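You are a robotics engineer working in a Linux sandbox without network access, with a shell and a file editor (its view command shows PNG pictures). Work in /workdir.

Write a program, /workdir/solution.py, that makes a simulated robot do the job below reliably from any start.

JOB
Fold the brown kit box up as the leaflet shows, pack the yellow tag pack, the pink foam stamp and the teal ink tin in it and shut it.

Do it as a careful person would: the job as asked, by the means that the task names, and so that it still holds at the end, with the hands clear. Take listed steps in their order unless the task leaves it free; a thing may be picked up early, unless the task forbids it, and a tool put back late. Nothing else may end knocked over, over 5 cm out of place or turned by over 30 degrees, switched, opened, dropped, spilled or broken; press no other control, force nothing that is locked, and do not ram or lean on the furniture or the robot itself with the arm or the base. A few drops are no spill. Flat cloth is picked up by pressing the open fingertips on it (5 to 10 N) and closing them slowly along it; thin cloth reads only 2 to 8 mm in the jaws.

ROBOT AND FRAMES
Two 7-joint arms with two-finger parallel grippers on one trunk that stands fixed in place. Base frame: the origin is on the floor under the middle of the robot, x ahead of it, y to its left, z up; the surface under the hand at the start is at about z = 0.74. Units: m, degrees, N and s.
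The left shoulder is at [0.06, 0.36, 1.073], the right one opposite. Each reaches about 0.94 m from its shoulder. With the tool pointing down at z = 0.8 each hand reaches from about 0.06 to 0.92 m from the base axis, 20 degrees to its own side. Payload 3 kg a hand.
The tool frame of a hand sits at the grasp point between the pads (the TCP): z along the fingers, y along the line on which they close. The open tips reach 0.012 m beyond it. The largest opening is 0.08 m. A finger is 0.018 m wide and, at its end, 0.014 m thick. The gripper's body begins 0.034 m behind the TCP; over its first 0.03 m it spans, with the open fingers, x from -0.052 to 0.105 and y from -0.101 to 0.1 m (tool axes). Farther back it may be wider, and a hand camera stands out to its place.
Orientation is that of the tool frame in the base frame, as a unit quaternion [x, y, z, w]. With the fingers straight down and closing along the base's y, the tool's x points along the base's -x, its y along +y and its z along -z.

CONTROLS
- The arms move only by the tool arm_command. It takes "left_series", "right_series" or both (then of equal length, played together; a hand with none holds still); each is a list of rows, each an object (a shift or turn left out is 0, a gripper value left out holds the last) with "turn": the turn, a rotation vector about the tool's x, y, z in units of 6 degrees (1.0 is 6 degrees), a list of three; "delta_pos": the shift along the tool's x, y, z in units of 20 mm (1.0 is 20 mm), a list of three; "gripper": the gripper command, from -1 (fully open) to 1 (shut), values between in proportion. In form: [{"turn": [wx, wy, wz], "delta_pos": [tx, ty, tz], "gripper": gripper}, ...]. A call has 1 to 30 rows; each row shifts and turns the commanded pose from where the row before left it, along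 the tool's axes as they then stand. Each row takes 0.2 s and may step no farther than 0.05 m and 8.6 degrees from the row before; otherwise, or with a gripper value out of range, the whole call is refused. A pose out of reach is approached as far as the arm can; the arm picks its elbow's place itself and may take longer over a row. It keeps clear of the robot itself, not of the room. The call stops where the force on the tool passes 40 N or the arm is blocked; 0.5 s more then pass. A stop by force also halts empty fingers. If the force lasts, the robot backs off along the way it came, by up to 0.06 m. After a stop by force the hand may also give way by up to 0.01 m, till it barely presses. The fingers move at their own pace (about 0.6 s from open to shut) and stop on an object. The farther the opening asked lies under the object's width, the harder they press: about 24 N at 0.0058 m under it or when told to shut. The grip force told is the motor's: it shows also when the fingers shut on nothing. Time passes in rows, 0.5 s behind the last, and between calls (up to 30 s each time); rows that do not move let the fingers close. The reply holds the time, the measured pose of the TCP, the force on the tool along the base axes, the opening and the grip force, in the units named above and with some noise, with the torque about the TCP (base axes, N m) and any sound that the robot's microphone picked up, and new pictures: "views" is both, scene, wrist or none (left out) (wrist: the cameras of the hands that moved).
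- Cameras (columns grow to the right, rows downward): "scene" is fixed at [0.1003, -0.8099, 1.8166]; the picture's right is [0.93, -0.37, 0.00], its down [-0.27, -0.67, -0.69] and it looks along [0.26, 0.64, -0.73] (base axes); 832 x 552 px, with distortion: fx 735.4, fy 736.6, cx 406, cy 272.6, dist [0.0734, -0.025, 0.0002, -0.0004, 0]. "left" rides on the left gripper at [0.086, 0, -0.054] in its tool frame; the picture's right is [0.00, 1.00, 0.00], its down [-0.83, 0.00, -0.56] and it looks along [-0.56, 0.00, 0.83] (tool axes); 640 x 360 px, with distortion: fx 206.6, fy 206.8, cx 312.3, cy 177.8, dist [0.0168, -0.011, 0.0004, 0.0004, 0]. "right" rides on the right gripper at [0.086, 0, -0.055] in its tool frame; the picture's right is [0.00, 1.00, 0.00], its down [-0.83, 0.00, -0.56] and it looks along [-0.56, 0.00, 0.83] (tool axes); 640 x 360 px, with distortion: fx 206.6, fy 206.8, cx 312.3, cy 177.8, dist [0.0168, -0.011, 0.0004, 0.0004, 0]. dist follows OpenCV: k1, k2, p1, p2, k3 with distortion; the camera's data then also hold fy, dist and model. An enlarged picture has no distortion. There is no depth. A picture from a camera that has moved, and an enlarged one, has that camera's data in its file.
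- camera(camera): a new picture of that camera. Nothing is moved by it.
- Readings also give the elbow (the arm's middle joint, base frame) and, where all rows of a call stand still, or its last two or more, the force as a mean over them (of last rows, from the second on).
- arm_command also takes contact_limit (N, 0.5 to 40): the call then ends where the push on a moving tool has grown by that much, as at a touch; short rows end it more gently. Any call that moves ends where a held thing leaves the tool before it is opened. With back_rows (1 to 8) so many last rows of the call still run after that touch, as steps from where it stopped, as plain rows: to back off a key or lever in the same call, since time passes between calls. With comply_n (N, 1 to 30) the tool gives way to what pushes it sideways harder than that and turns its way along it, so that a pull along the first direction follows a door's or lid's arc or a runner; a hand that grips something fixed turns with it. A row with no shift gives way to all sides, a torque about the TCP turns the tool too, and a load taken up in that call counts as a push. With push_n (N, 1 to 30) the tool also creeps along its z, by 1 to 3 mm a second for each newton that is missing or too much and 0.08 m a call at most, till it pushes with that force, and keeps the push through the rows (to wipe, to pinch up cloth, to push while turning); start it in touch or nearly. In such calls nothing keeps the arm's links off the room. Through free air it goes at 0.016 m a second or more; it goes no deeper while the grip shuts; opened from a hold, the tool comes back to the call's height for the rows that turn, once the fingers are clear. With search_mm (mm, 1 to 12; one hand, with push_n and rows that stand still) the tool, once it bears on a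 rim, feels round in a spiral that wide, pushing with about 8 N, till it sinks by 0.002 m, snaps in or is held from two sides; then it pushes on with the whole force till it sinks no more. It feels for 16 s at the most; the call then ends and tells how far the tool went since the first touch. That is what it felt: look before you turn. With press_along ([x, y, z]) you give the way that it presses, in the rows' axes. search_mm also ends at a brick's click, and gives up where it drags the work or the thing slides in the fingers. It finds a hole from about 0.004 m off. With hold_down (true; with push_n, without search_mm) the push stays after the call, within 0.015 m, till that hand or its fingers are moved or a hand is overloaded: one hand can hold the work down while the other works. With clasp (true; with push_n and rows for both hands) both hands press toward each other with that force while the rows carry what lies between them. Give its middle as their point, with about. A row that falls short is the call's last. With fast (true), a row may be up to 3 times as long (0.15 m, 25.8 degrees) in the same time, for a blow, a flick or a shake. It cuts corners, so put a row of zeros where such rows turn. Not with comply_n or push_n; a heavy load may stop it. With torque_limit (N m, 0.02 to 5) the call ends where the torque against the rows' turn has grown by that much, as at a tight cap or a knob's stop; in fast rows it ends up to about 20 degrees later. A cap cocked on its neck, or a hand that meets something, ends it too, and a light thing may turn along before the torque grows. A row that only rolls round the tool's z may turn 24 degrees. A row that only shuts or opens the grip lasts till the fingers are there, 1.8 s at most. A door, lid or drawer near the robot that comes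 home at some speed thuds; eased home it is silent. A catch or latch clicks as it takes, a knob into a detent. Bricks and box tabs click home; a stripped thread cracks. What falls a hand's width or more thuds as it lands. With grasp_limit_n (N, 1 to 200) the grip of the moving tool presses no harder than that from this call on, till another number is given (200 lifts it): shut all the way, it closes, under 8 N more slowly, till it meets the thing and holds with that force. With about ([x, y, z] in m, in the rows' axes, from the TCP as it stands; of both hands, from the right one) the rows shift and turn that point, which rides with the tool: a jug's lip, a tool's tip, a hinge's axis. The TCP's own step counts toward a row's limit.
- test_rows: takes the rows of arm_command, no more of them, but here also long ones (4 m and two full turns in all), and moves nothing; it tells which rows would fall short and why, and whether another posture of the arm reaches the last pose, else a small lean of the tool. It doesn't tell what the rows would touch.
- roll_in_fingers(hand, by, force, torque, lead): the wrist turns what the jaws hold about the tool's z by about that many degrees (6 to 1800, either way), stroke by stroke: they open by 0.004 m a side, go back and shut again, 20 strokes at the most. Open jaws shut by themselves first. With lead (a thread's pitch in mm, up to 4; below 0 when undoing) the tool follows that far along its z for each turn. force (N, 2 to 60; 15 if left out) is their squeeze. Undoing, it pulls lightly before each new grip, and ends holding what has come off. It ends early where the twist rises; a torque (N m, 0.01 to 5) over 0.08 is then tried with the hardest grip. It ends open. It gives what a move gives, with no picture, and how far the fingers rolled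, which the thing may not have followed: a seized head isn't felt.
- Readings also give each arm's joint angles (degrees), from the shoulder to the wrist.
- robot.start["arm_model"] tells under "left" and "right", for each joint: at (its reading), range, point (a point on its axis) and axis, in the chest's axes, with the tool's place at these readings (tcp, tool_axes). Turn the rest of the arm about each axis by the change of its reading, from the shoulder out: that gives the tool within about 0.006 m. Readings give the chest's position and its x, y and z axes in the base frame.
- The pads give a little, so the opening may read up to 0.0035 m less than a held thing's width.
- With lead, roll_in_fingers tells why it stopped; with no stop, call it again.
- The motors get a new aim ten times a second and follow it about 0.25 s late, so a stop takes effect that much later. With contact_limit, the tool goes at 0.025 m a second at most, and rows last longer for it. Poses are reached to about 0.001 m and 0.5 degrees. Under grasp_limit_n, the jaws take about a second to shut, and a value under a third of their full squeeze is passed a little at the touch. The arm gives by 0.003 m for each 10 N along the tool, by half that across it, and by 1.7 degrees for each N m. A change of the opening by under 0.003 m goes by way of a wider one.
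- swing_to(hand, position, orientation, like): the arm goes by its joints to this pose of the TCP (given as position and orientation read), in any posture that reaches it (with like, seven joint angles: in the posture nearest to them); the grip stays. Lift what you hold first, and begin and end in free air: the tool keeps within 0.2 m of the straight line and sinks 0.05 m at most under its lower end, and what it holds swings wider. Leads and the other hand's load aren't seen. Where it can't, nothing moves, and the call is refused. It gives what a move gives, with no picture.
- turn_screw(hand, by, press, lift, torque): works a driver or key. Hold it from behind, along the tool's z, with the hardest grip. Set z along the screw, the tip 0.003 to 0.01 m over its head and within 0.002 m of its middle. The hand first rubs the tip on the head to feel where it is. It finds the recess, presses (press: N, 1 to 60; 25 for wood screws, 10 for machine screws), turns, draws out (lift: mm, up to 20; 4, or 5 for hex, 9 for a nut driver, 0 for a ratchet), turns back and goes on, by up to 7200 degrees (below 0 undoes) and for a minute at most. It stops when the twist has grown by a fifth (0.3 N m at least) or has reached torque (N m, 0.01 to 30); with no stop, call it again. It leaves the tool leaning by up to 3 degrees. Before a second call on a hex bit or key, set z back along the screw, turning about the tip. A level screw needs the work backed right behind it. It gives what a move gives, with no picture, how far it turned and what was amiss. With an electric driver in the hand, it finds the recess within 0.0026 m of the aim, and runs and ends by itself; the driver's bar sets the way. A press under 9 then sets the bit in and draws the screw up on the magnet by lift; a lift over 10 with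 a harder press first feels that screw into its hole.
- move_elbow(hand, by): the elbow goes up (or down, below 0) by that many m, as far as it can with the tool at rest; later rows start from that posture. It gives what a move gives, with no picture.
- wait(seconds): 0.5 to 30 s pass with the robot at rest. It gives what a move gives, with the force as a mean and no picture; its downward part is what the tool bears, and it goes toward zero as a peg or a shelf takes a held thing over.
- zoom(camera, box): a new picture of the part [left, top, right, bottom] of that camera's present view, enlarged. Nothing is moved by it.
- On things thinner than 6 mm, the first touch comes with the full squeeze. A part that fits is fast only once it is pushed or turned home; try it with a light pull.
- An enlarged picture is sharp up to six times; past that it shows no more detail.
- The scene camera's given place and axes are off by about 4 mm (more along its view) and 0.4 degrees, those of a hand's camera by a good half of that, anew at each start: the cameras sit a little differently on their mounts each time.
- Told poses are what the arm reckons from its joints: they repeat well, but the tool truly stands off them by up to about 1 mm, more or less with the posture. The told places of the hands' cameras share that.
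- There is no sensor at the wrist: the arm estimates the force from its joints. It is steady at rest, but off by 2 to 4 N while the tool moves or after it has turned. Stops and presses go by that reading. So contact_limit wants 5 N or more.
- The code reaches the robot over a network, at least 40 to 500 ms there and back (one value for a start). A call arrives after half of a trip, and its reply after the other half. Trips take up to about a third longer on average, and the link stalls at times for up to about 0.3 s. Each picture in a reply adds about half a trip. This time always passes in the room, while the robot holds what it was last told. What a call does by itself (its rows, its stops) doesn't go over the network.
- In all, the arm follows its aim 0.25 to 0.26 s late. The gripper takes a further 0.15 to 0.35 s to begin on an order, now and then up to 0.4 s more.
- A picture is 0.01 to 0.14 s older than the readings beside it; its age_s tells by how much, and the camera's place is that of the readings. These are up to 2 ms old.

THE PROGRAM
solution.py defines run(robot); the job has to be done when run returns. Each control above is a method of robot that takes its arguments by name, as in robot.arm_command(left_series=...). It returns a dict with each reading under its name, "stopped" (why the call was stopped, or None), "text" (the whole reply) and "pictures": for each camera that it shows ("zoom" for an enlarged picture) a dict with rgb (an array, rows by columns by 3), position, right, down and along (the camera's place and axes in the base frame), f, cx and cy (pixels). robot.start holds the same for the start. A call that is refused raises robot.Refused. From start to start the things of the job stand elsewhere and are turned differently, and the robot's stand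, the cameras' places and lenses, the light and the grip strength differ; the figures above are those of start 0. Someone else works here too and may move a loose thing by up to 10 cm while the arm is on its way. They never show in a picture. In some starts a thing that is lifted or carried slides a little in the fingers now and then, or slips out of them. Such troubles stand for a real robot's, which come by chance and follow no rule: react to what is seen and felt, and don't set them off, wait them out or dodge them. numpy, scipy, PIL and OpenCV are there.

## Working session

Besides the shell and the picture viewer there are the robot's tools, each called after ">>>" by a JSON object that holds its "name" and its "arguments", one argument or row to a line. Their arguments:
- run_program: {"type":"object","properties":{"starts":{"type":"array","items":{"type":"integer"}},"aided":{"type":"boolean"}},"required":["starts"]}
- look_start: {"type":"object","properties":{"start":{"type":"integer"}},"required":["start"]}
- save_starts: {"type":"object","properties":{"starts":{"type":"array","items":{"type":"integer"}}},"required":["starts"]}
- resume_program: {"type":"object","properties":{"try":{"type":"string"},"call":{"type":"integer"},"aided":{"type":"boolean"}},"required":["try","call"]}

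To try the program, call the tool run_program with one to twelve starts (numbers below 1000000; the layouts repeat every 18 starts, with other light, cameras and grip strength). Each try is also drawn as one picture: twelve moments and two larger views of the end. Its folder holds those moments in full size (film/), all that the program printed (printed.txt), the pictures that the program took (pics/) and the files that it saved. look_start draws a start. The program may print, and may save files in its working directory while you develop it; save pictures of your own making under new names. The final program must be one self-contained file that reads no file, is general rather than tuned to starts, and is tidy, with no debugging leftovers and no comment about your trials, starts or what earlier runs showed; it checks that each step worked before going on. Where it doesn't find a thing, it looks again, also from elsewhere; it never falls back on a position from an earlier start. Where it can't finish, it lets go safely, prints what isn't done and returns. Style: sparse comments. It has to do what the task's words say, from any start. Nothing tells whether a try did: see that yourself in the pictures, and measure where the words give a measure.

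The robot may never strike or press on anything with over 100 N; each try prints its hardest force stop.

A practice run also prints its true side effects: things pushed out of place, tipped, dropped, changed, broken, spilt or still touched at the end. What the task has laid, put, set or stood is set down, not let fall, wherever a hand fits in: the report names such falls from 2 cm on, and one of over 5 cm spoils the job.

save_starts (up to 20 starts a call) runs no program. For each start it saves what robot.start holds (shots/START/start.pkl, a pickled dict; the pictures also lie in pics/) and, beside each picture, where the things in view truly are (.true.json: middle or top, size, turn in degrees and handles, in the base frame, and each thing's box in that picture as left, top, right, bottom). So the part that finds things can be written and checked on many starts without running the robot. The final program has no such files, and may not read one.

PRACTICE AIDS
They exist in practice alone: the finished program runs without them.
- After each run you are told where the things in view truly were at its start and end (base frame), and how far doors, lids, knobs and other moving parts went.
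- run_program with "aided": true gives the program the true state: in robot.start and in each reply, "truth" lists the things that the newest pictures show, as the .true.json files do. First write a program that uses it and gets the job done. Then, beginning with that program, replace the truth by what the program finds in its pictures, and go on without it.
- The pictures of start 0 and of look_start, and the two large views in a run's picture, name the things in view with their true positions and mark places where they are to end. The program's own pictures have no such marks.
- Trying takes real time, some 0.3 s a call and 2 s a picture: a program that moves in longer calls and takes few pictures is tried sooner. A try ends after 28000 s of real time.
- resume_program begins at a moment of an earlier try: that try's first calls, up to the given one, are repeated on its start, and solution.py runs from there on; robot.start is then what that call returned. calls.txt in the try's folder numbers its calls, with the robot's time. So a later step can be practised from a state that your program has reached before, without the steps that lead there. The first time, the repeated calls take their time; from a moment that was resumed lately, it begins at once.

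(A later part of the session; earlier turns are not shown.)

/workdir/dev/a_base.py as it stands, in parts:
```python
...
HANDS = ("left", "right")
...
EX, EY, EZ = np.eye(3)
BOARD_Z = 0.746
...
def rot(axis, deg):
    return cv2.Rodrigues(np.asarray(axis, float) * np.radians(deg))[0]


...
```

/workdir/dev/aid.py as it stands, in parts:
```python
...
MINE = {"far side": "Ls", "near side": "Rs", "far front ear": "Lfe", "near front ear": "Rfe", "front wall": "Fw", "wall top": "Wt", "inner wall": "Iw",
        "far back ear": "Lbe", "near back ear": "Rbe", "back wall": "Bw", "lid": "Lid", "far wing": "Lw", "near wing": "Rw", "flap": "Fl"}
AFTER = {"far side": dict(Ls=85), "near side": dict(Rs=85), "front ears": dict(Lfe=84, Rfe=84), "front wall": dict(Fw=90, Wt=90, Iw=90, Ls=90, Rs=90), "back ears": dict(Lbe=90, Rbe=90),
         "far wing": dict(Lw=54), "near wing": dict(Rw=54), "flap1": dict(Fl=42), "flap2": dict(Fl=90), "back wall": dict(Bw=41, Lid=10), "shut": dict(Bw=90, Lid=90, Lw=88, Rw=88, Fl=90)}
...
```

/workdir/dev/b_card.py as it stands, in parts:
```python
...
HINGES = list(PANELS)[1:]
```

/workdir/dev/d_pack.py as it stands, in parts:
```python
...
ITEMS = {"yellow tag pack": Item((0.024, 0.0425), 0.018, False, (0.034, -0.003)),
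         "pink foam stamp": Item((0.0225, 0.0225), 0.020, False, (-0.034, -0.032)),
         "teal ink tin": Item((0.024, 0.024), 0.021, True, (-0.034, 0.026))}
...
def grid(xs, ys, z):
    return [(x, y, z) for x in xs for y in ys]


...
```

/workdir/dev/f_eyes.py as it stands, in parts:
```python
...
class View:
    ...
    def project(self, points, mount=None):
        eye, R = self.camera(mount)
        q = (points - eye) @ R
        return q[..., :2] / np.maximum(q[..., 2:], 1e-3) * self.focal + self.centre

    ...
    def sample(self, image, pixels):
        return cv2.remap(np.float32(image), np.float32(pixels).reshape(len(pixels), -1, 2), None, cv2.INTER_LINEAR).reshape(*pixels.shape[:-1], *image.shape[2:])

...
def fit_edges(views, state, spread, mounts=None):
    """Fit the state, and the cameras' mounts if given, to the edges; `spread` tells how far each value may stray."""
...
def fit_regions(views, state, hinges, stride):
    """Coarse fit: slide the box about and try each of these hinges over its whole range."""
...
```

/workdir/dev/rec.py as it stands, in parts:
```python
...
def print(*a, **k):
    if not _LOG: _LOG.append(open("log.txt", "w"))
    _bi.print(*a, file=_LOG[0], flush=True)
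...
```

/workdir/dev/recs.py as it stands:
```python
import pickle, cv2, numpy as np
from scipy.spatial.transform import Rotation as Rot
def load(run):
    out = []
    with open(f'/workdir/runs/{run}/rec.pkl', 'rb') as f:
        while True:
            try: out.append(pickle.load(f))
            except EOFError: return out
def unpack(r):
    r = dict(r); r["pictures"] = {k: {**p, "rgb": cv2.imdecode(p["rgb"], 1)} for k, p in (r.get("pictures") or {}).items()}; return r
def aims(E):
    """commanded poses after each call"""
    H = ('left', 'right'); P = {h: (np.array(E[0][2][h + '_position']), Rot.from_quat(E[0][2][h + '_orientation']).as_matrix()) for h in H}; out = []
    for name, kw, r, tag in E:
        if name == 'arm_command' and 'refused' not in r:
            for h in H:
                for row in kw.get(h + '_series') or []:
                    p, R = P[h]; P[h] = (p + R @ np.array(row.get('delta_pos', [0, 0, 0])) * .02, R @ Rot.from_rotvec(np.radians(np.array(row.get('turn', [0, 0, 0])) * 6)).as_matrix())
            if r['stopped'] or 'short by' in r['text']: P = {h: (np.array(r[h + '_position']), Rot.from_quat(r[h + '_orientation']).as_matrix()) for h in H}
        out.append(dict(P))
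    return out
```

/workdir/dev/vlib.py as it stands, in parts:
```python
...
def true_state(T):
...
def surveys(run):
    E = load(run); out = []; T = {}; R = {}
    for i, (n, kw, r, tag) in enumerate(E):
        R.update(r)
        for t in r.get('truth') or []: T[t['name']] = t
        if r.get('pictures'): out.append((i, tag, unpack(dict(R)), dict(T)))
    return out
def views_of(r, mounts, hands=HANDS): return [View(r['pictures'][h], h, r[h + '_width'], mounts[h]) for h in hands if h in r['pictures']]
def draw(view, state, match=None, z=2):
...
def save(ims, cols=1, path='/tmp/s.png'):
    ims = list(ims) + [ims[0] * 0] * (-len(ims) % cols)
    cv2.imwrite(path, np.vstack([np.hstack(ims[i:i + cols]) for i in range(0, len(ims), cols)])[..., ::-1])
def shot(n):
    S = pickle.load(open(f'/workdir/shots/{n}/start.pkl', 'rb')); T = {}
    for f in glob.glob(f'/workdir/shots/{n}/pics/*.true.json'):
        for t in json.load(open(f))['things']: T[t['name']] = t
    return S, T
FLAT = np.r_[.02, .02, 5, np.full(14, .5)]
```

View /tmp/s.png

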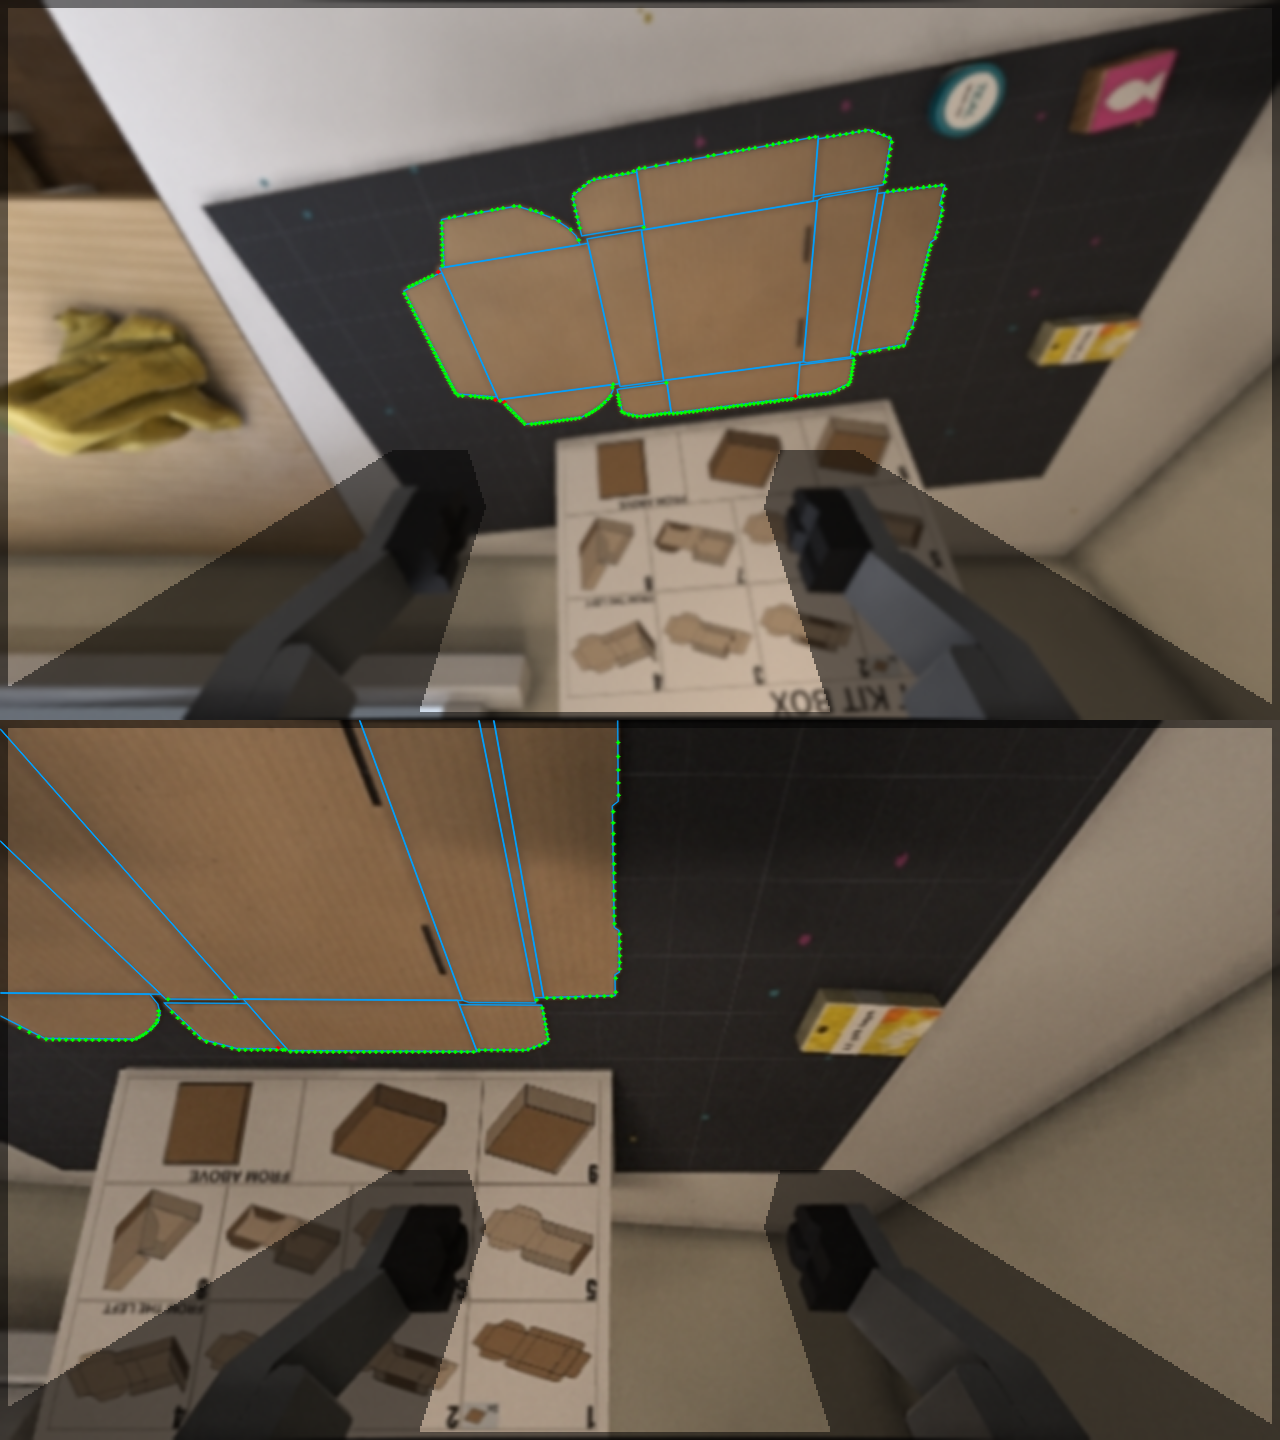

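```bash
cd /workdir/dev
cat > vb.py <<'E'
from vlib import *
import os
SH = {h: MINE[h] for h in HINGES}
for run in sys.argv[1:]:
    S = surveys(run); M = {h: np.zeros(6) for h in HANDS}
    st = true_state(S[0][3]); V = views_of(S[0][2], M) + views_of(S[1][2], M)
    s, e, m = fit_edges(V, st, FLAT, M if not os.environ.get('NOCAL') else None)
    print('==', run, 'cal', ((s - st)[:3] * (1000, 1000, 1)).round(1), [(M[h] * (1000, 1000, 1000, 1, 1, 1)).round(2) for h in M])
    for i, tag, r, T in S[2:]:
        if len(r['pictures']) < 2 or tag is None: continue
        tr = true_state(T); V = views_of(r, M); t0 = time.time()
        g = s.copy()
        for k, v in AFTER.get(tag[:-1], {}).items(): g[3 + list(SH.values()).index(k)] = v
        g[:3] = tr[:3] + (0.004, -0.003, 2)
        c, cost = fit_regions(V, g, HINGES, 0.008); t1 = time.time()
        s, e, m = fit_edges(V, c, np.r_[.01, .01, 3, np.full(14, 3)])
        B = rot(EZ, tr[2])[:2, :2]; d = s - tr; dc = c - tr
        print(i, tag, (d[:2] @ B * 1000).round(1), d[2].round(1), 'coarse', (dc[:2] @ B * 1000).round(0), dc[2].round(1), 'cost %.2f' % (cost / sum(v.chosen[1].sum() for v in V)), 'n', len(e), 'sd %.2f' % e.std(),
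              ' '.join(f'{SH[h]}:{tr[3+k]:.0f}>{c[3+k]:.0f}>{s[3+k]:.0f}' for k, h in enumerate(HINGES) if abs(d[3 + k]) > 4 or abs(dc[3 + k]) > 9), 't%.1f %.1f' % (t1 - t0, time.time() - t1))
        if os.environ.get('SHOW') == str(i): save([draw(v, s, mm) for v, mm in zip(V, m)])
E
OMP_NUM_THREADS=1 python3 vb.py 052_start8 052_start14
```

```text
== 052_start8 cal [ 0.6 -0.4  0.3] [array([-0.14, -0.31,  1.14, -0.05,  0.13,  0.05]), array([-0.43, -1.11,  0.31,  0.17,  0.14, -0.1 ])]
20 park> [ 0.4 -0.1] 0.3 coarse [2. 1.] -0.5 cost 0.17 n 296 sd 0.14  t1.0 0.1
29 shove> [-0.4 -0.9] 0.0 coarse [0. 1.] 0.0 cost 0.12 n 409 sd 0.20  t1.0 0.2
40 far side> [-0.5 -1. ] -0.0 coarse [-0. -1.] 0.0 cost 0.15 n 563 sd 0.22 Wt:-0>6>4 Iw:0>-3>-6 t1.1 0.3
49 near side> [-0.4 -0.9] -0.0 coarse [-0. -1.] 0.0 cost 0.16 n 743 sd 0.19 Wt:-0>6>4 Iw:0>-6>-8 t1.2 0.2
63 carry> [-0.3 -0.8] 0.0 coarse [0. 1.] 0.0 cost 0.16 n 791 sd 0.17 Wt:-0>4>5 Iw:0>-8>-8 t1.2 0.2
83 front ears> [-0.3 -0.6] -0.1 coarse [0. 1.] 0.0 cost 0.16 n 747 sd 0.19 Wt:0>5>5 Iw:0>-8>-8 t1.1 0.2
111 front wall> [-0.3 -0.6] -0.1 coarse [-2.  1.] 0.5 cost 0.16 n 642 sd 0.19 Iw:96>90>91 Lfe:90>82>83 Rfe:90>124>124 t1.0 0.3
129 back ears> [-0.5 -0.4] -0.1 coarse [1. 3.] 0.0 cost 0.17 n 632 sd 0.21 Fw:90>84>81 Iw:96>90>90 Lfe:90>82>82 Rfe:90>124>124 Rbe:92>100>98 t1.0 0.3
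141 carry> [-0.3 -0.8] -0.0 coarse [0. 1.] -0.0 cost 0.17 n 708 sd 0.18 Fw:90>81>81 Iw:96>108>106 Lid:0>-4>-4 Lfe:90>106>105 Rfe:90>124>124 t1.0 0.2
155 far wing> [-0.3 -0.3] -0.0 coarse [-0.  1.] 0.0 cost 0.19 n 736 sd 0.22 Fw:90>84>81 Iw:96>106>106 Lid:0>-4>-4 Lfe:90>112>112 Rfe:90>124>123 t1.0 0.4
166 near wing> [-0.4 -0.5] -0.1 coarse [-2.  1.] 0.5 cost 0.19 n 805 sd 0.20 Fw:90>84>81 Iw:96>106>105 Lfe:90>112>112 Rfe:90>124>124 t1.0 0.3
183 flap1> [-0.4 -1. ] 0.0 coarse [-2.  1.] 0.5 cost 0.22 n 804 sd 0.22 Fw:90>84>81 Iw:96>105>104 Fl:42>36>36 Lfe:90>112>111 Rfe:90>124>124 t1.0 0.2
197 flap2> [-0.3 -0.6] 0.1 coarse [-0.  1.] 0.0 cost 0.28 n 898 sd 0.22 Iw:96>104>103 Fl:92>120>120 Lfe:90>112>112 Rfe:90>124>124 t1.0 0.2
209 carry> [-0.3 -0.7] -0.0 coarse [0. 1.] 0.0 cost 0.26 n 866 sd 0.22 Wt:83>81>79 Iw:96>103>103 Fl:92>120>121 Lfe:90>112>111 Rw:54>64>62 Rfe:90>124>124 t1.1 0.3
226 back wall> [-0.4 -0.1] 0.1 coarse [ 1. 11.] 0.0 cost 0.33 n 514 sd 0.18 Wt:83>79>79 Iw:96>103>103 Lfe:90>111>111 Rfe:90>124>124 t0.7 0.2
242 pack> [-0.3  0.4] 0.1 coarse [0. 1.] 0.0 cost 0.31 n 500 sd 0.18 Iw:96>103>103 Lfe:90>111>110 Rfe:90>124>124 t0.7 0.1
258 pack> [-0.3 -0.2] 0.0 coarse [0. 1.] 0.0 cost 0.33 n 492 sd 0.17 Wt:83>90>88 Iw:96>103>101 Lfe:90>110>110 Rfe:90>124>124 t0.6 0.1
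270 pack> [ 0.  -1.7] -0.2 coarse [-0. -1.] 0.0 cost 0.32 n 478 sd 0.18 Fw:90>78>80 Wt:83>90>89 Iw:96>102>101 Lfe:90>110>110 Rfe:90>124>124 t0.6 0.2
286 pack> [-0.4 -0.5] 0.3 coarse [-2. -1.] 1.0 cost 0.33 n 501 sd 0.18 Fw:90>80>81 Wt:83>90>89 Lfe:90>110>110 Lbe:92>96>96 Rfe:90>124>124 t0.6 0.3
308 shut> [-4.1  0.4] 0.0 coarse [-0. -1.] 0.0 cost 0.32 n 323 sd 0.23 Fw:90>81>82 Wt:83>90>88 Lid:92>90>88 Lfe:90>110>110 Lbe:92>96>96 Rfe:90>124>124 t0.7 0.3
== 052_start14 cal [-2.1 -0.5  0. ] [array([ 0.14, -1.51, -0.59,  0.06,  0.03,  0.04]), array([-0.58,  3.46,  1.2 , -0.04,  0.24, -0.09])]
13 shove> [0.4 1. ] -0.1 coarse [-0. -1.] 0.0 cost 0.15 n 410 sd 0.26  t1.1 0.3
24 far side> [0.3 0.8] -0.1 coarse [0. 1.] 0.0 cost 0.17 n 568 sd 0.25  t1.1 0.2
33 near side> [0.7 0.9] -0.2 coarse [0. 1.] 0.0 cost 0.20 n 720 sd 0.23  t1.1 0.2
48 carry> [1.  0.9] -0.2 coarse [2. 1.] -0.5 cost 0.19 n 771 sd 0.21  t1.1 0.2
68 front ears> [0.6 1.1] -0.1 coarse [0. 1.] -0.0 cost 0.18 n 730 sd 0.22  t1.1 0.2
96 front wall> [ 1.1 -1.9] -0.2 coarse [0. 1.] 0.0 cost 0.19 n 715 sd 0.23 Wt:82>102>100 Iw:97>90>90 Lfe:90>82>81 Rfe:90>85>84 t0.9 0.2
114 back ears> [ 0.9 -2.6] -0.2 coarse [ 2. -3.] -0.5 cost 0.19 n 696 sd 0.26 Fw:90>86>85 Wt:82>102>101 Iw:97>90>90 Lfe:90>81>80 Rfe:90>84>84 t0.9 0.2
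127 carry> [ 1.1 -2.8] -0.0 coarse [ 2. -3.] -0.0 cost 0.22 n 669 sd 0.23 Fw:90>84>85 Wt:82>101>100 Iw:97>90>91 Lfe:90>82>82 Rfe:90>84>84 Rbe:91>100>100 t0.9 0.2
141 far wing> [ 0.7 -2.2] -0.0 coarse [ 2. -1.] 0.0 cost 0.22 n 815 sd 0.25 Fw:90>85>85 Wt:82>102>100 Iw:97>90>90 Lfe:90>82>81 Rfe:90>84>84 t1.0 0.2
152 near wing> [ 0.7 -2.1] -0.1 coarse [ 0. -3.] 0.0 cost 0.23 n 836 sd 0.24 Wt:82>102>100 Iw:97>90>90 Lfe:90>82>81 Rfe:90>84>84 t1.0 0.2
169 flap1> [ 0.9 -2. ] -0.1 coarse [ 2. -1.] 0.0 cost 0.26 n 828 sd 0.25 Wt:82>102>101 Iw:97>90>90 Lfe:90>82>80 Rw:56>52>51 Rfe:90>84>84 t1.0 0.3
183 flap2> [ 1.4 -0.5] -0.1 coarse [ 2. -3.] 0.0 cost 0.28 n 897 sd 0.26 Wt:82>102>100 Iw:97>90>89 Fl:91>120>120 Lfe:90>80>81 Rw:56>51>50 Rfe:90>82>82 t1.0 0.2
195 carry> [ 0.9 -1.1] -0.2 coarse [ 2. -1.] -0.5 cost 0.27 n 915 sd 0.26 Wt:82>100>99 Iw:97>89>90 Fl:91>114>112 Lfe:90>82>82 Rfe:90>82>81 t1.0 0.2
212 back wall> [0.8 2.6] -0.5 coarse [3. 9.] -1.0 cost 0.28 n 443 sd 0.18 Wt:82>90>90 Iw:97>90>90 Fl:91>24>25 t0.6 0.2
228 pack> [0.4 0.3] -0.2 coarse [0. 1.] 0.0 cost 0.29 n 445 sd 0.18 Wt:82>90>89 Iw:97>102>101 Fl:91>25>24 Lw:53>51>49 t0.6 0.1
244 pack> [0.9 0.4] -0.6 coarse [ 2. -1.] -0.5 cost 0.30 n 469 sd 0.16 Wt:82>89>89 Lw:53>49>48 Lbe:92>100>100 t0.6 0.2
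260 pack> [0.4 0.1] -0.4 coarse [0. 1.] 0.0 cost 0.31 n 477 sd 0.16 Wt:82>89>89 Iw:97>101>102 Lw:53>48>47 Lfe:90>94>94 Lbe:92>100>100 Rfe:90>94>94 t0.6 0.2
282 shut> [-3.  -1.3] 0.0 coarse [0. 1.] 0.0 cost 0.33 n 351 sd 0.27 Wt:82>90>89 Lid:92>90>87 Lfe:90>94>94 Lbe:92>100>100 Rfe:90>94>94 t0.7 0.2
```

```bash
cd /workdir/dev
cat > t.py <<'E'
from vlib import *
S = {i: (r, T) for i, tag, r, T in surveys('052_start8')}
save([S[i][0]['pictures']['left']['rgb'] for i in (228, 230, 260, 262, 270, 272, 274, 298)], 2)
for i in (260, 270, 286): print([(k, S[i][1][k]['centre'], S[i][1][k]['tilt']) for k in ITEMS])
E
python3 t.py; grep -n "left the tool\|not in the\|pick" ../runs/05[12]_*/log.txt | cut -c1-200
```

```text
[('yellow tag pack', [0.633, -0.079, 0.758], 0), ('pink foam stamp', [0.567, -0.11, 0.759], 0), ('teal ink tin', [0.578, 0.252, 0.756], 0)]
[('yellow tag pack', [0.633, -0.079, 0.758], 0), ('pink foam stamp', [0.567, -0.11, 0.759], 0), ('teal ink tin', [0.631, 0.326, 0.756], 0)]
[('yellow tag pack', [0.636, -0.079, 0.758], 0), ('pink foam stamp', [0.567, -0.11, 0.759], 0), ('teal ink tin', [0.565, -0.053, 0.759], 0)]
../runs/051_start0/log.txt:2:pick pink foam stamp room 133 az 128 moved 0
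../runs/051_start11/log.txt:65:pick yellow tag pack room 31 az 57 moved 0
../runs/051_start11/log.txt:69:pick pink foam stamp room 30 az 85 moved 0
../runs/051_start11/log.txt:73:pick teal ink tin room 27 az 102 moved 0
../runs/051_start14/log.txt:59:pick yellow tag pack room 44 az 155 moved 0
../runs/051_start14/log.txt:63:pick pink foam stamp room 6 az 124 moved 0
../runs/051_start14/log.txt:68:pick teal ink tin room 8 az 112 moved 0
../runs/051_start16/log.txt:3:pick yellow tag pack room 92 az 44 moved 0
../runs/051_start16/log.txt:66:pick yellow tag pack room 55 az 91 moved 0
../runs/051_start16/log.txt:67:pack: stopped in row 3 (left hand): the held thing left the tool; the commanded pose is now the measured one
../runs/051_start16/log.txt:71:pick yellow tag pack room 55 az 91 moved 0
../runs/051_start16/log.txt:75:pick pink foam stamp room 9 az -174 moved 0
../runs/051_start16/log.txt:79:pick teal ink tin room 16 az 142 moved 0
../runs/051_start2/log.txt:66:pick yellow tag pack room 2 az 64 moved 0
../runs/051_start2/log.txt:71:pick yellow tag pack room 3 az 64 moved 0
../runs/051_start2/log.txt:75:pick pink foam stamp room 22 az 103 moved 0
../runs/051_start2/log.txt:79:pick teal ink tin room 69 az 99 moved 0
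../runs/051_start7/log.txt:67:pick yellow tag pack room 31 az 129 moved 0
../runs/051_start7/log.txt:69:pack: stopped in row 4 (left hand): the held thing left the tool; the commanded pose is now the measured one
../runs/051_start7/log.txt:71:pick yellow tag pack room 31 az 129 moved 0
../runs/051_start7/log.txt:75:pick pink foam stamp room 12 az 120 moved 0
../runs/051_start7/log.txt:79:pick teal ink tin room -1 az 90 moved 0
../runs/052_start0/log.txt:2:pick pink foam stamp room 133 az 128 moved 0
../runs/052_start14/log.txt:67:pick yellow tag pack room 44 az 154 moved 0
../runs/052_start14/log.txt:71:pick pink foam stamp room 6 az 123 moved 0
../runs/052_start14/log.txt:75:pick teal ink tin room 11 az 111 moved 0
../runs/052_start16/log.txt:3:pick yellow tag pack room 92 az 44 moved 0
../runs/052_start16/log.txt:71:pick yellow tag pack room 66 az 82 moved 0
../runs/052_start16/log.txt:76:pick pink foam stamp room 9 az 177 moved 0
../runs/052_start16/log.txt:80:pick teal ink tin room 16 az 133 moved 0
../runs/052_start8/log.txt:2:pick teal ink tin room 44 az 98 moved 0
../runs/052_start8/log.txt:69:pick yellow tag pack room 33 az 93 moved 0
../runs/052_start8/log.txt:73:pick pink foam stamp room 31 az 103 moved 0
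../runs/052_start8/log.txt:77:pick teal ink tin room 120 az 97 moved 0
../runs/052_start8/log.txt:78:pack: the teal ink tin is not in the fingers
../runs/052_start8/log.txt:80:pick teal ink tin room 89 az 97 moved 0
```

View /tmp/s.png

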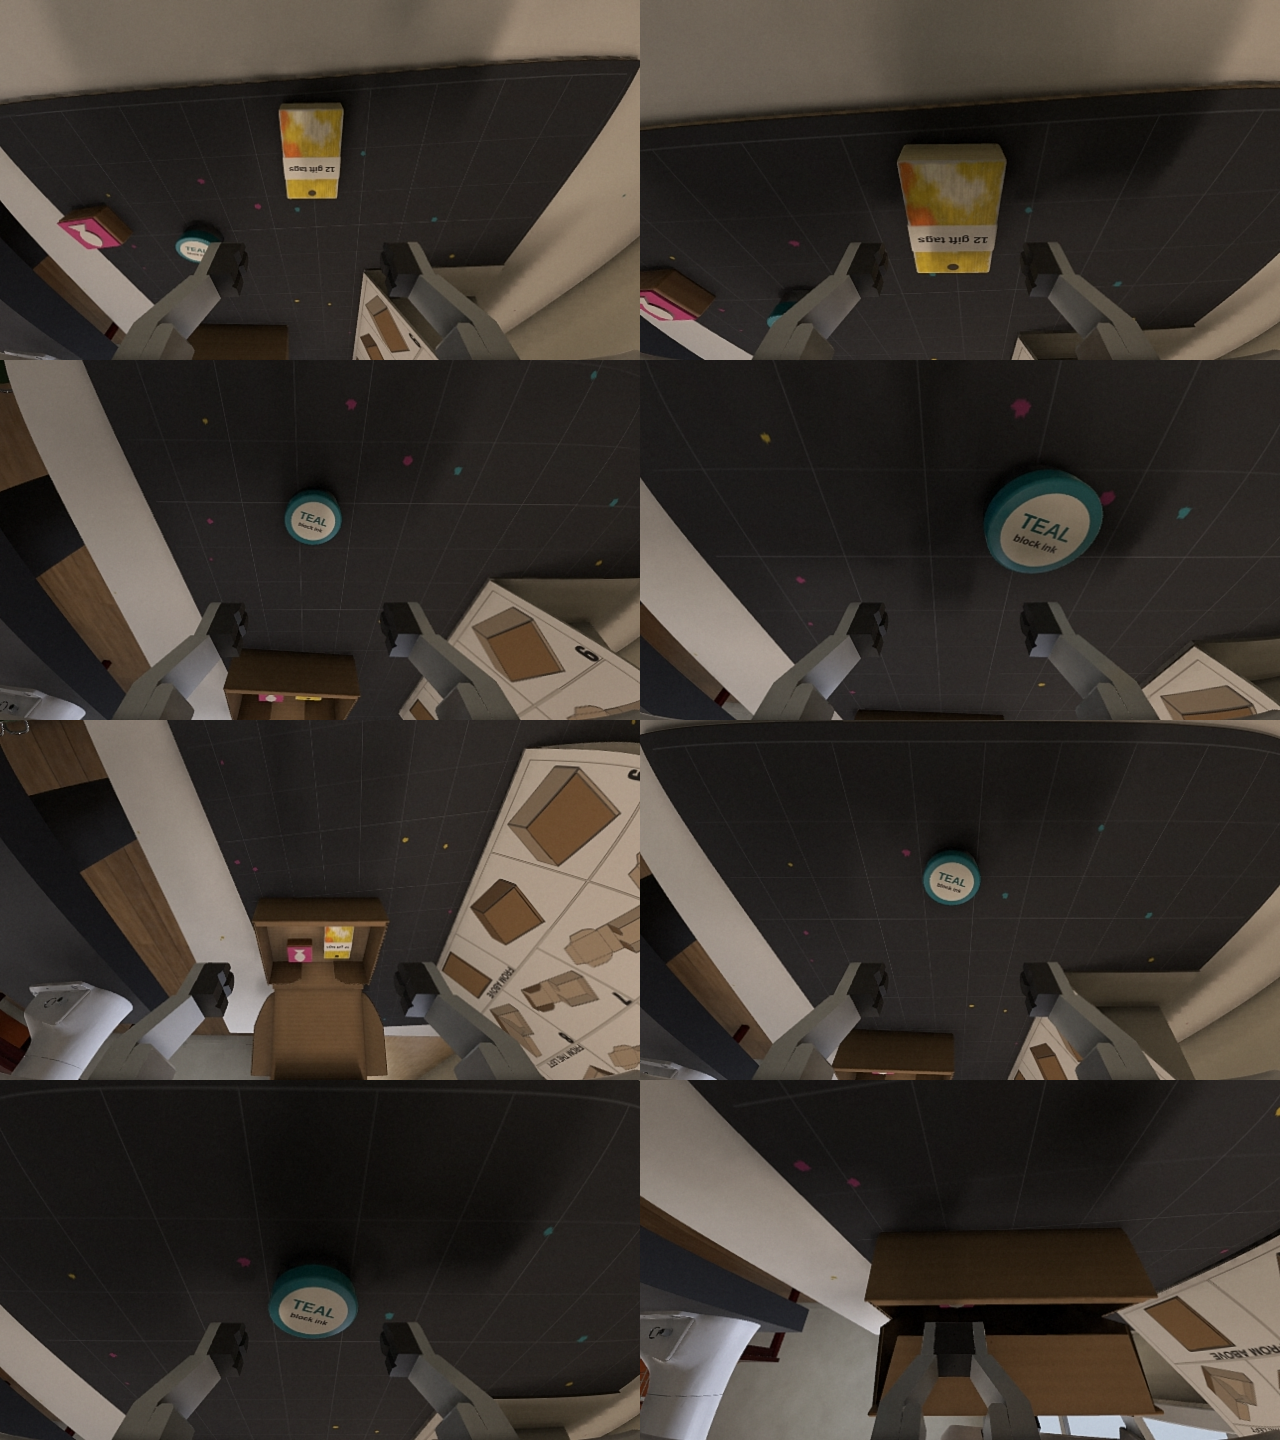

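```bash
cd /workdir/dev; grep -h -A4 "^pick" ../runs/05[12]_start{2,7,16,8}/log.txt 2>/dev/null | grep -v "^elbow\|^--" | cut -c1-130 | grep -v "== " | head -90; cat > t.py <<'E'
from vlib import *
for run in ('051_start2','051_start7','051_start16'):
    last={}
    for i, tag, r, T in surveys(run):
        if tag and tag.startswith('pack'):
            for k in ITEMS:
                v=(T[k]['centre'], T[k]['yaw'], T[k]['tilt'])
                if last.get(k)!=v: print(run,i,tag,k[:4],v, round(r['left_position'][2],3))
                last[k]=v
E
python3 t.py
```

```text
pick yellow tag pack room 2 az 64 moved 0
MISS 186 left [ 1.  -0.9 -7.5] [-1. -0. -0.]
pack: stopped in row 1 (left hand): the force on the tool passed its limit at 40 N (the readings are from after the stop); the com
pick yellow tag pack room 3 az 64 moved 0
over 0.0481 (array([-0.7, -0.2, -3. ]), 0, 8)
low [-1. -0.  3.] (array([-0.6,  0.5, -2.6]), 0, 7)
pick pink foam stamp room 22 az 103 moved 0
over 0.0439 (array([ 0.5,  0.1, -4.2]), 0, 0)
low [-2.  1. -1.] (array([-0.1,  0.4, -4.6]), 0, 0)
pick teal ink tin room 69 az 99 moved 0
over 0.0455 (array([ 0.2,  0.9, -5.7]), -30, 1)
low [-2.  0. -1.] (array([-0. ,  0.4, -5.2]), -28, 0)
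244 up l[-49,75,48]F[-2,0,0] r[72,-10,140]F[-1,0,5] Bw=38 Lid=1 Lw=53 Rw=57 d[-53,197,1] 14 sw-7,60
pick yellow tag pack room 31 az 129 moved 0
MISS 186 left [-1.4  0.6 -5.9] [-3.  0.  0.]
pack: stopped in row 4 (left hand): the held thing left the tool; the commanded pose is now the measured one
pick yellow tag pack room 31 az 129 moved 0
over 0.0472 (array([-0.8,  0.7, -2.6]), 0, 1)
low [-3.  2. -1.] (array([-0.1, -0.2, -2.9]), 0, 0)
pick pink foam stamp room 12 az 120 moved 0
over 0.0442 (array([ 0.1, -0.6, -4.4]), -1, 0)
low [-2.  1. -0.] (array([ 0.2, -0. , -4.3]), 0, 0)
pick teal ink tin room -1 az 90 moved 0
over 0.0455 (array([-0.7, -0.1, -5. ]), -10, 0)
low [-3.  1. -0.] (array([-0.1, -0.4, -4.8]), -10, 0)
246 up l[-50,74,48]F[-2,0,-1] r[70,-10,140]F[-2,6,3] Bw=34 Lid=2 Lw=50 Rw=56 d[-55,175,1] 15 sw-2,59
pick yellow tag pack room 92 az 44 moved 0
over 0.0473 (array([-0.2, -0.4, -3.6]), 0, 0)
low [ 2.  1. -1.] (array([-0.3, -0.3, -3.7]), 0, 0)
pick yellow tag pack room 55 az 91 moved 0
pack: stopped in row 3 (left hand): the held thing left the tool; the commanded pose is now the measured one
MISS 210 left [ 0.1  3.6 -0.6] [ 2.  1. -0.]
MISS 211 left [ 0.1  3.6 -0.6] [2. 1. 0.]
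pick yellow tag pack room 55 az 91 moved 0
over 0.0473 (array([ 0.5, -0.2, -4.1]), 0, 0)
low [ 2.  2. -2.] (array([ 0.7, -0.3, -3.5]), 0, 0)
pick pink foam stamp room 9 az -174 moved 0
over 0.0451 (array([-1.2, -1.2, -2. ]), 0, 8)
low [2. 3. 4.] (array([-0.2, -0.7, -2.1]), 0, 8)
pick teal ink tin room 16 az 142 moved 0
over 0.046 (array([ 0.4, -0.5, -2.6]), -10, 10)
low [1. 2. 4.] (array([ 0.3, -0.6, -2.8]), -10, 10)
265 up l[-49,74,58]F[-4,0,19] r[70,-10,142]F[-2,-5,-2] Bw=90 Lid=36 Lw=53 Rw=54 d[0,0,2] 0 sw13,66
pick yellow tag pack room 92 az 44 moved 0
over 0.0473 (array([ 0.9, -0.5, -2.8]), 0, 0)
low [ 3.  1. -2.] (array([ 0.3, -1.1, -2.8]), 0, 0)
pick yellow tag pack room 66 az 82 moved 0
over 0.0473 (array([ 0.1, -1.1, -3.9]), 0, 0)
low [3. 3. 0.] (array([ 1.3, -0.6, -3.8]), 0, 0)
pick pink foam stamp room 9 az 177 moved 0
over 0.0451 (array([-1.4, -1.3, -3.2]), 0, 8)
low [1. 2. 7.] (array([-0.9, -0.5, -3.2]), 0, 7)
pick teal ink tin room 16 az 133 moved 0
over 0.0458 (array([-0.4, -1.1, -3.8]), -9, 10)
low [-0.  3.  6.] (array([-0.1, -0.4, -3.7]), -9, 9)
280 up l[-49,74,58]F[-4,2,18] r[71,-10,142]F[-4,-6,-3] Bw=90 Lid=36 Lw=52 Rw=54 d[0,0,1] -0 sw6,64
pick teal ink tin room 44 az 98 moved 0
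over 0.046 (array([ 1.1,  0.1, -4.2]), -20, 1)
low [-1. -0. -2.] (array([-0.1, -0.3, -4.9]), -20, 1)
24 pushed l[17,156,2]F[0,0,-2] r[60,-254,2]F[3,0,2] d[-81,-4,1] 0 sw0,38
pick yellow tag pack room 33 az 93 moved 0
over 0.0472 (array([-1.7, -0.4, -3.9]), 0, 0)
low [ 0.  2. -2.] (array([-1.2,  0. , -2.6]), 0, 0)
pick pink foam stamp room 31 az 103 moved 0
over 0.0445 (array([ 0.3, -0.6, -4.6]), 0, 0)
low [-1.  0. -2.] (array([ 0.2, -0.1, -4.8]), 0, 0)
pick teal ink tin room 120 az 97 moved 0
pack: the teal ink tin is not in the fingers
pick teal ink tin room 89 az 97 moved 0
over 0.046 (array([-0.4, -0. , -4.3]), -20, 0)
low [ 0.  0. -3.] (array([-0.4, -0.1, -4.5]), -20, 0)
289 up l[-49,74,58]F[-6,2,20] r[71,-10,140]F[2,-2,2] Bw=90 Lid=37 Lw=53 Rw=53 d[0,0,1] -0 sw11,65
051_start2 185 pack yell ([0.678, 0.225, 0.755], 147.0, 0) 0.856
051_start2 185 pack pink ([0.392, 0.297, 0.756], -85.0, 0) 0.856
051_start2 185 pack teal ([0.472, 0.339, 0.756], -29.0, 0) 0.856
051_start2 193 pack> yell ([0.677, 0.226, 0.755], 147.0, 0) 0.958
051_start2 202 pack yell ([0.51, 0.121, 0.825], 173.0, 8) 0.834
051_start2 209 pack> yell ([0.511, 0.121, 0.758], 173.0, 0) 0.958
051_start2 218 pack pink ([0.44, 0.102, 0.826], -98.0, 0) 0.834
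051_start2 225 pack> pink ([0.44, 0.102, 0.759], -98.0, 0) 0.958
051_start2 234 pack teal ([0.449, 0.16, 0.828], -38.0, 1) 0.835
051_start2 241 pack> teal ([0.449, 0.159, 0.759], -36.0, 0) 0.959
051_start7 185 pack yell ([0.679, 0.365, 0.755], 27.0, 0) 0.859
051_start7 185 pack pink ([0.484, 0.347, 0.756], -72.0, 0) 0.859
051_start7 185 pack teal ([0.612, 0.278, 0.756], 68.0, 0) 0.859
051_start7 195 pack> yell ([0.68, 0.365, 0.755], 27.0, 0) 0.958
051_start7 204 pack yell ([0.546, 0.178, 0.825], -12.0, 1) 0.835
051_start7 211 pack> yell ([0.545, 0.179, 0.758], -12.0, 0) 0.958
051_start7 220 pack pink ([0.472, 0.165, 0.826], -103.0, 0) 0.834
051_start7 227 pack> pink ([0.472, 0.165, 0.759], -102.0, 0) 0.958
051_start7 236 pack yell ([0.545, 0.178, 0.758], -12.0, 0) 0.834
051_start7 236 pack teal ([0.484, 0.221, 0.827], 68.0, 0) 0.834
051_start7 243 pack> teal ([0.484, 0.221, 0.759], 68.0, 0) 0.959
051_start16 203 pack yell ([0.76, 0.265, 0.755], 175.0, 0) 0.864
051_start16 203 pack pink ([0.803, 0.448, 0.753], -90.0, 8) 0.864
051_start16 203 pack teal ([0.704, 0.452, 0.754], 126.0, 11) 0.864
051_start16 223 pack yell ([0.702, 0.076, 0.825], 174.0, 0) 0.833
051_start16 230 pack> yell ([0.702, 0.076, 0.758], 174.0, 0) 0.958
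051_start16 239 pack pink ([0.629, 0.053, 0.823], 174.0, 8) 0.833
051_start16 246 pack> pink ([0.63, 0.054, 0.759], 174.0, 0) 0.959
051_start16 255 pack teal ([0.637, 0.113, 0.825], 74.0, 10) 0.835
051_start16 262 pack> teal ([0.636, 0.111, 0.759], 74.0, 0) 0.959
```

```bash
cd /workdir/dev; cat > t.py <<'E'
from recs import *
for run,rg in (('051_start16',range(201,214)),('051_start7',range(184,194))):
    E=load(run)
    for i in rg:
        n,kw,r,tag=E[i]; print(i,n,len(kw.get('left_series') or []),np.round(r.get('left_position',[0]),3),r.get('left_width'),r.get('left_finger_force'),r.get('left_force'),(r.get('stopped') or '')[:60], [l for l in r['text'].splitlines() if 'heard' in l])
E
python3 t.py
```

```text
201 arm_command 1 [0.677 0.273 0.958] 0.0796 0.1 [2.5, 1.4, -1.0]  []
202 arm_command 4 [0.759 0.264 0.864] 0.0658 0.1 [2.6, 3.0, -0.1]  []
203 camera 0 [0] None None None  []
204 arm_command 2 [0.761 0.264 0.79 ] 0.0658 0.1 [2.9, 0.6, -2.3]  []
205 camera 0 [0] None None None  []
206 arm_command 4 [0.761 0.265 0.764] 0.0658 0.1 [4.2, 0.6, -1.3]  []
207 arm_command 4 [0.761 0.265 0.764] 0.0473 34.4 [4.3, 0.6, -1.1]  []
208 arm_command 4 [0.76  0.265 0.834] 0.0475 0.0 [3.7, 1.3, -0.4]  []
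209 arm_command 7 [0.748 0.225 0.835] 0.0 25.1 [2.9, 0.9, -3.3] stopped in row 3 (left hand): the held thing left the tool;  []
210 arm_command 1 [0.749 0.228 0.834] 0.0 24.1 [1.7, 0.7, -0.2]  []
211 arm_command 3 [0.749 0.228 0.834] 0.0299 0.0 [1.9, 0.6, 0.0]  []
212 arm_command 1 [0.749 0.228 0.868] 0.0299 0.0 [2.9, 0.7, -1.0]  []
213 arm_command 5 [0.678 0.274 0.959] 0.0801 0.0 [2.7, 2.4, -1.6]  []
184 arm_command 6 [0.678 0.365 0.859] 0.066 0.1 [-2.0, 0.9, 0.7]  []
185 camera 0 [0] None None None  []
186 arm_command 2 [0.678 0.366 0.783] 0.066 0.1 [-2.5, 0.7, 0.5]  []
187 camera 0 [0] None None None  []
188 arm_command 4 [0.678 0.366 0.76 ] 0.0659 0.1 [-1.4, -0.2, 5.5]  []
189 arm_command 4 [0.679 0.366 0.76 ] 0.0473 44.6 [-2.4, -0.1, 4.3]  []
190 arm_command 4 [0.678 0.366 0.828] 0.0 34.4 [-2.2, 2.3, -0.9] stopped in row 4 (left hand): the held thing left the tool;  []
191 arm_command 1 [0.678 0.366 0.828] 0.0 35.1 [-2.3, 2.2, -1.0]  []
192 arm_command 3 [0.678 0.366 0.828] 0.03 0.0 [-2.4, 2.2, -1.0]  []
193 arm_command 1 [0.678 0.366 0.868] 0.03 0.0 [-0.8, 2.2, -1.8]  []
```

```bash
cd /workdir/dev; cat > t.py <<'E'
from vlib import *
import matplotlib; matplotlib.use('Agg')
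import matplotlib.pyplot as plt
M = {h: np.zeros(6) for h in HANDS}; D = {k: [] for k in list(ITEMS) + ['card', 'board', 'table', 'leaf']}
def add(v, k, P):
    uv = v.project(P); ok = v.sample(v.free, uv) > .99
    if ok.sum(): D[k].append(np.c_[v.sample(v.tint, uv), v.sample(v.shade, uv) - np.percentile(v.shade[v.free], 12)][ok])
rng = np.random.default_rng(0); ims = []
for n in list(range(18)) + list(range(100, 120)):
    S, T = shot(n); st = true_state(T); B = rot(EZ, st[2]); c = np.array([*st[:2], BOARD_Z])
    if n >= 100: ims.append(cv2.resize(S['pictures']['left']['rgb'], None, fx=.5, fy=.5, interpolation=cv2.INTER_AREA))
    for v in views_of(S, M):
        for k, it in ITEMS.items():
            if k in T:
                q = rng.uniform(-1, 1, (100, 2)); q = q[np.linalg.norm(q, axis=1) < 1] * (np.array(it.half) - .003)
                add(v, k, np.c_[q, np.full(len(q), it.height / 2)] @ rot(EZ, T[k]['yaw']).T + T[k]['centre'])
        add(v, 'card', np.c_[rng.uniform(-.08, .08, 60), rng.uniform(-.3, .06, 60), np.zeros(60)] @ B.T + c)
        add(v, 'board', np.c_[rng.uniform(-.172, -.155, 60), rng.uniform(-.3, .1, 60), np.zeros(60)] @ B.T + c)
        add(v, 'table', np.c_[rng.uniform(-.21, -.195, 60), rng.uniform(-.3, .1, 60), np.zeros(60)] @ B.T + c)
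        z = rng.uniform(.01, .1, 60); add(v, 'leaf', np.c_[.165 + .51 * z, rng.uniform(-.2, .17, 60), z] @ B.T + c)
save(ims, 4, '/tmp/s1.png')
fig, ax = plt.subplots(1, 2, figsize=(15, 7))
for k, col in zip(D, ('y', 'm', 'c', 'brown', 'k', 'b', 'g')):
    d = np.concatenate(D[k]); ax[0].plot(d[:, 0], d[:, 1], '.', ms=1.5, color=col); ax[1].plot(d[:, 0] - d[:, 1], d[:, 2], '.', ms=1.5, color=col)
ax[0].grid(); ax[1].grid(); plt.tight_layout(); plt.savefig('/tmp/s.png', dpi=90)
E
python3 t.py
```

```text
Traceback (most recent call last):
  File "/workdir/dev/t.py", line 2, in <module>
    import matplotlib; matplotlib.use('Agg')
    ^^^^^^^^^^^^^^^^^
ModuleNotFoundError: No module named 'matplotlib'
```

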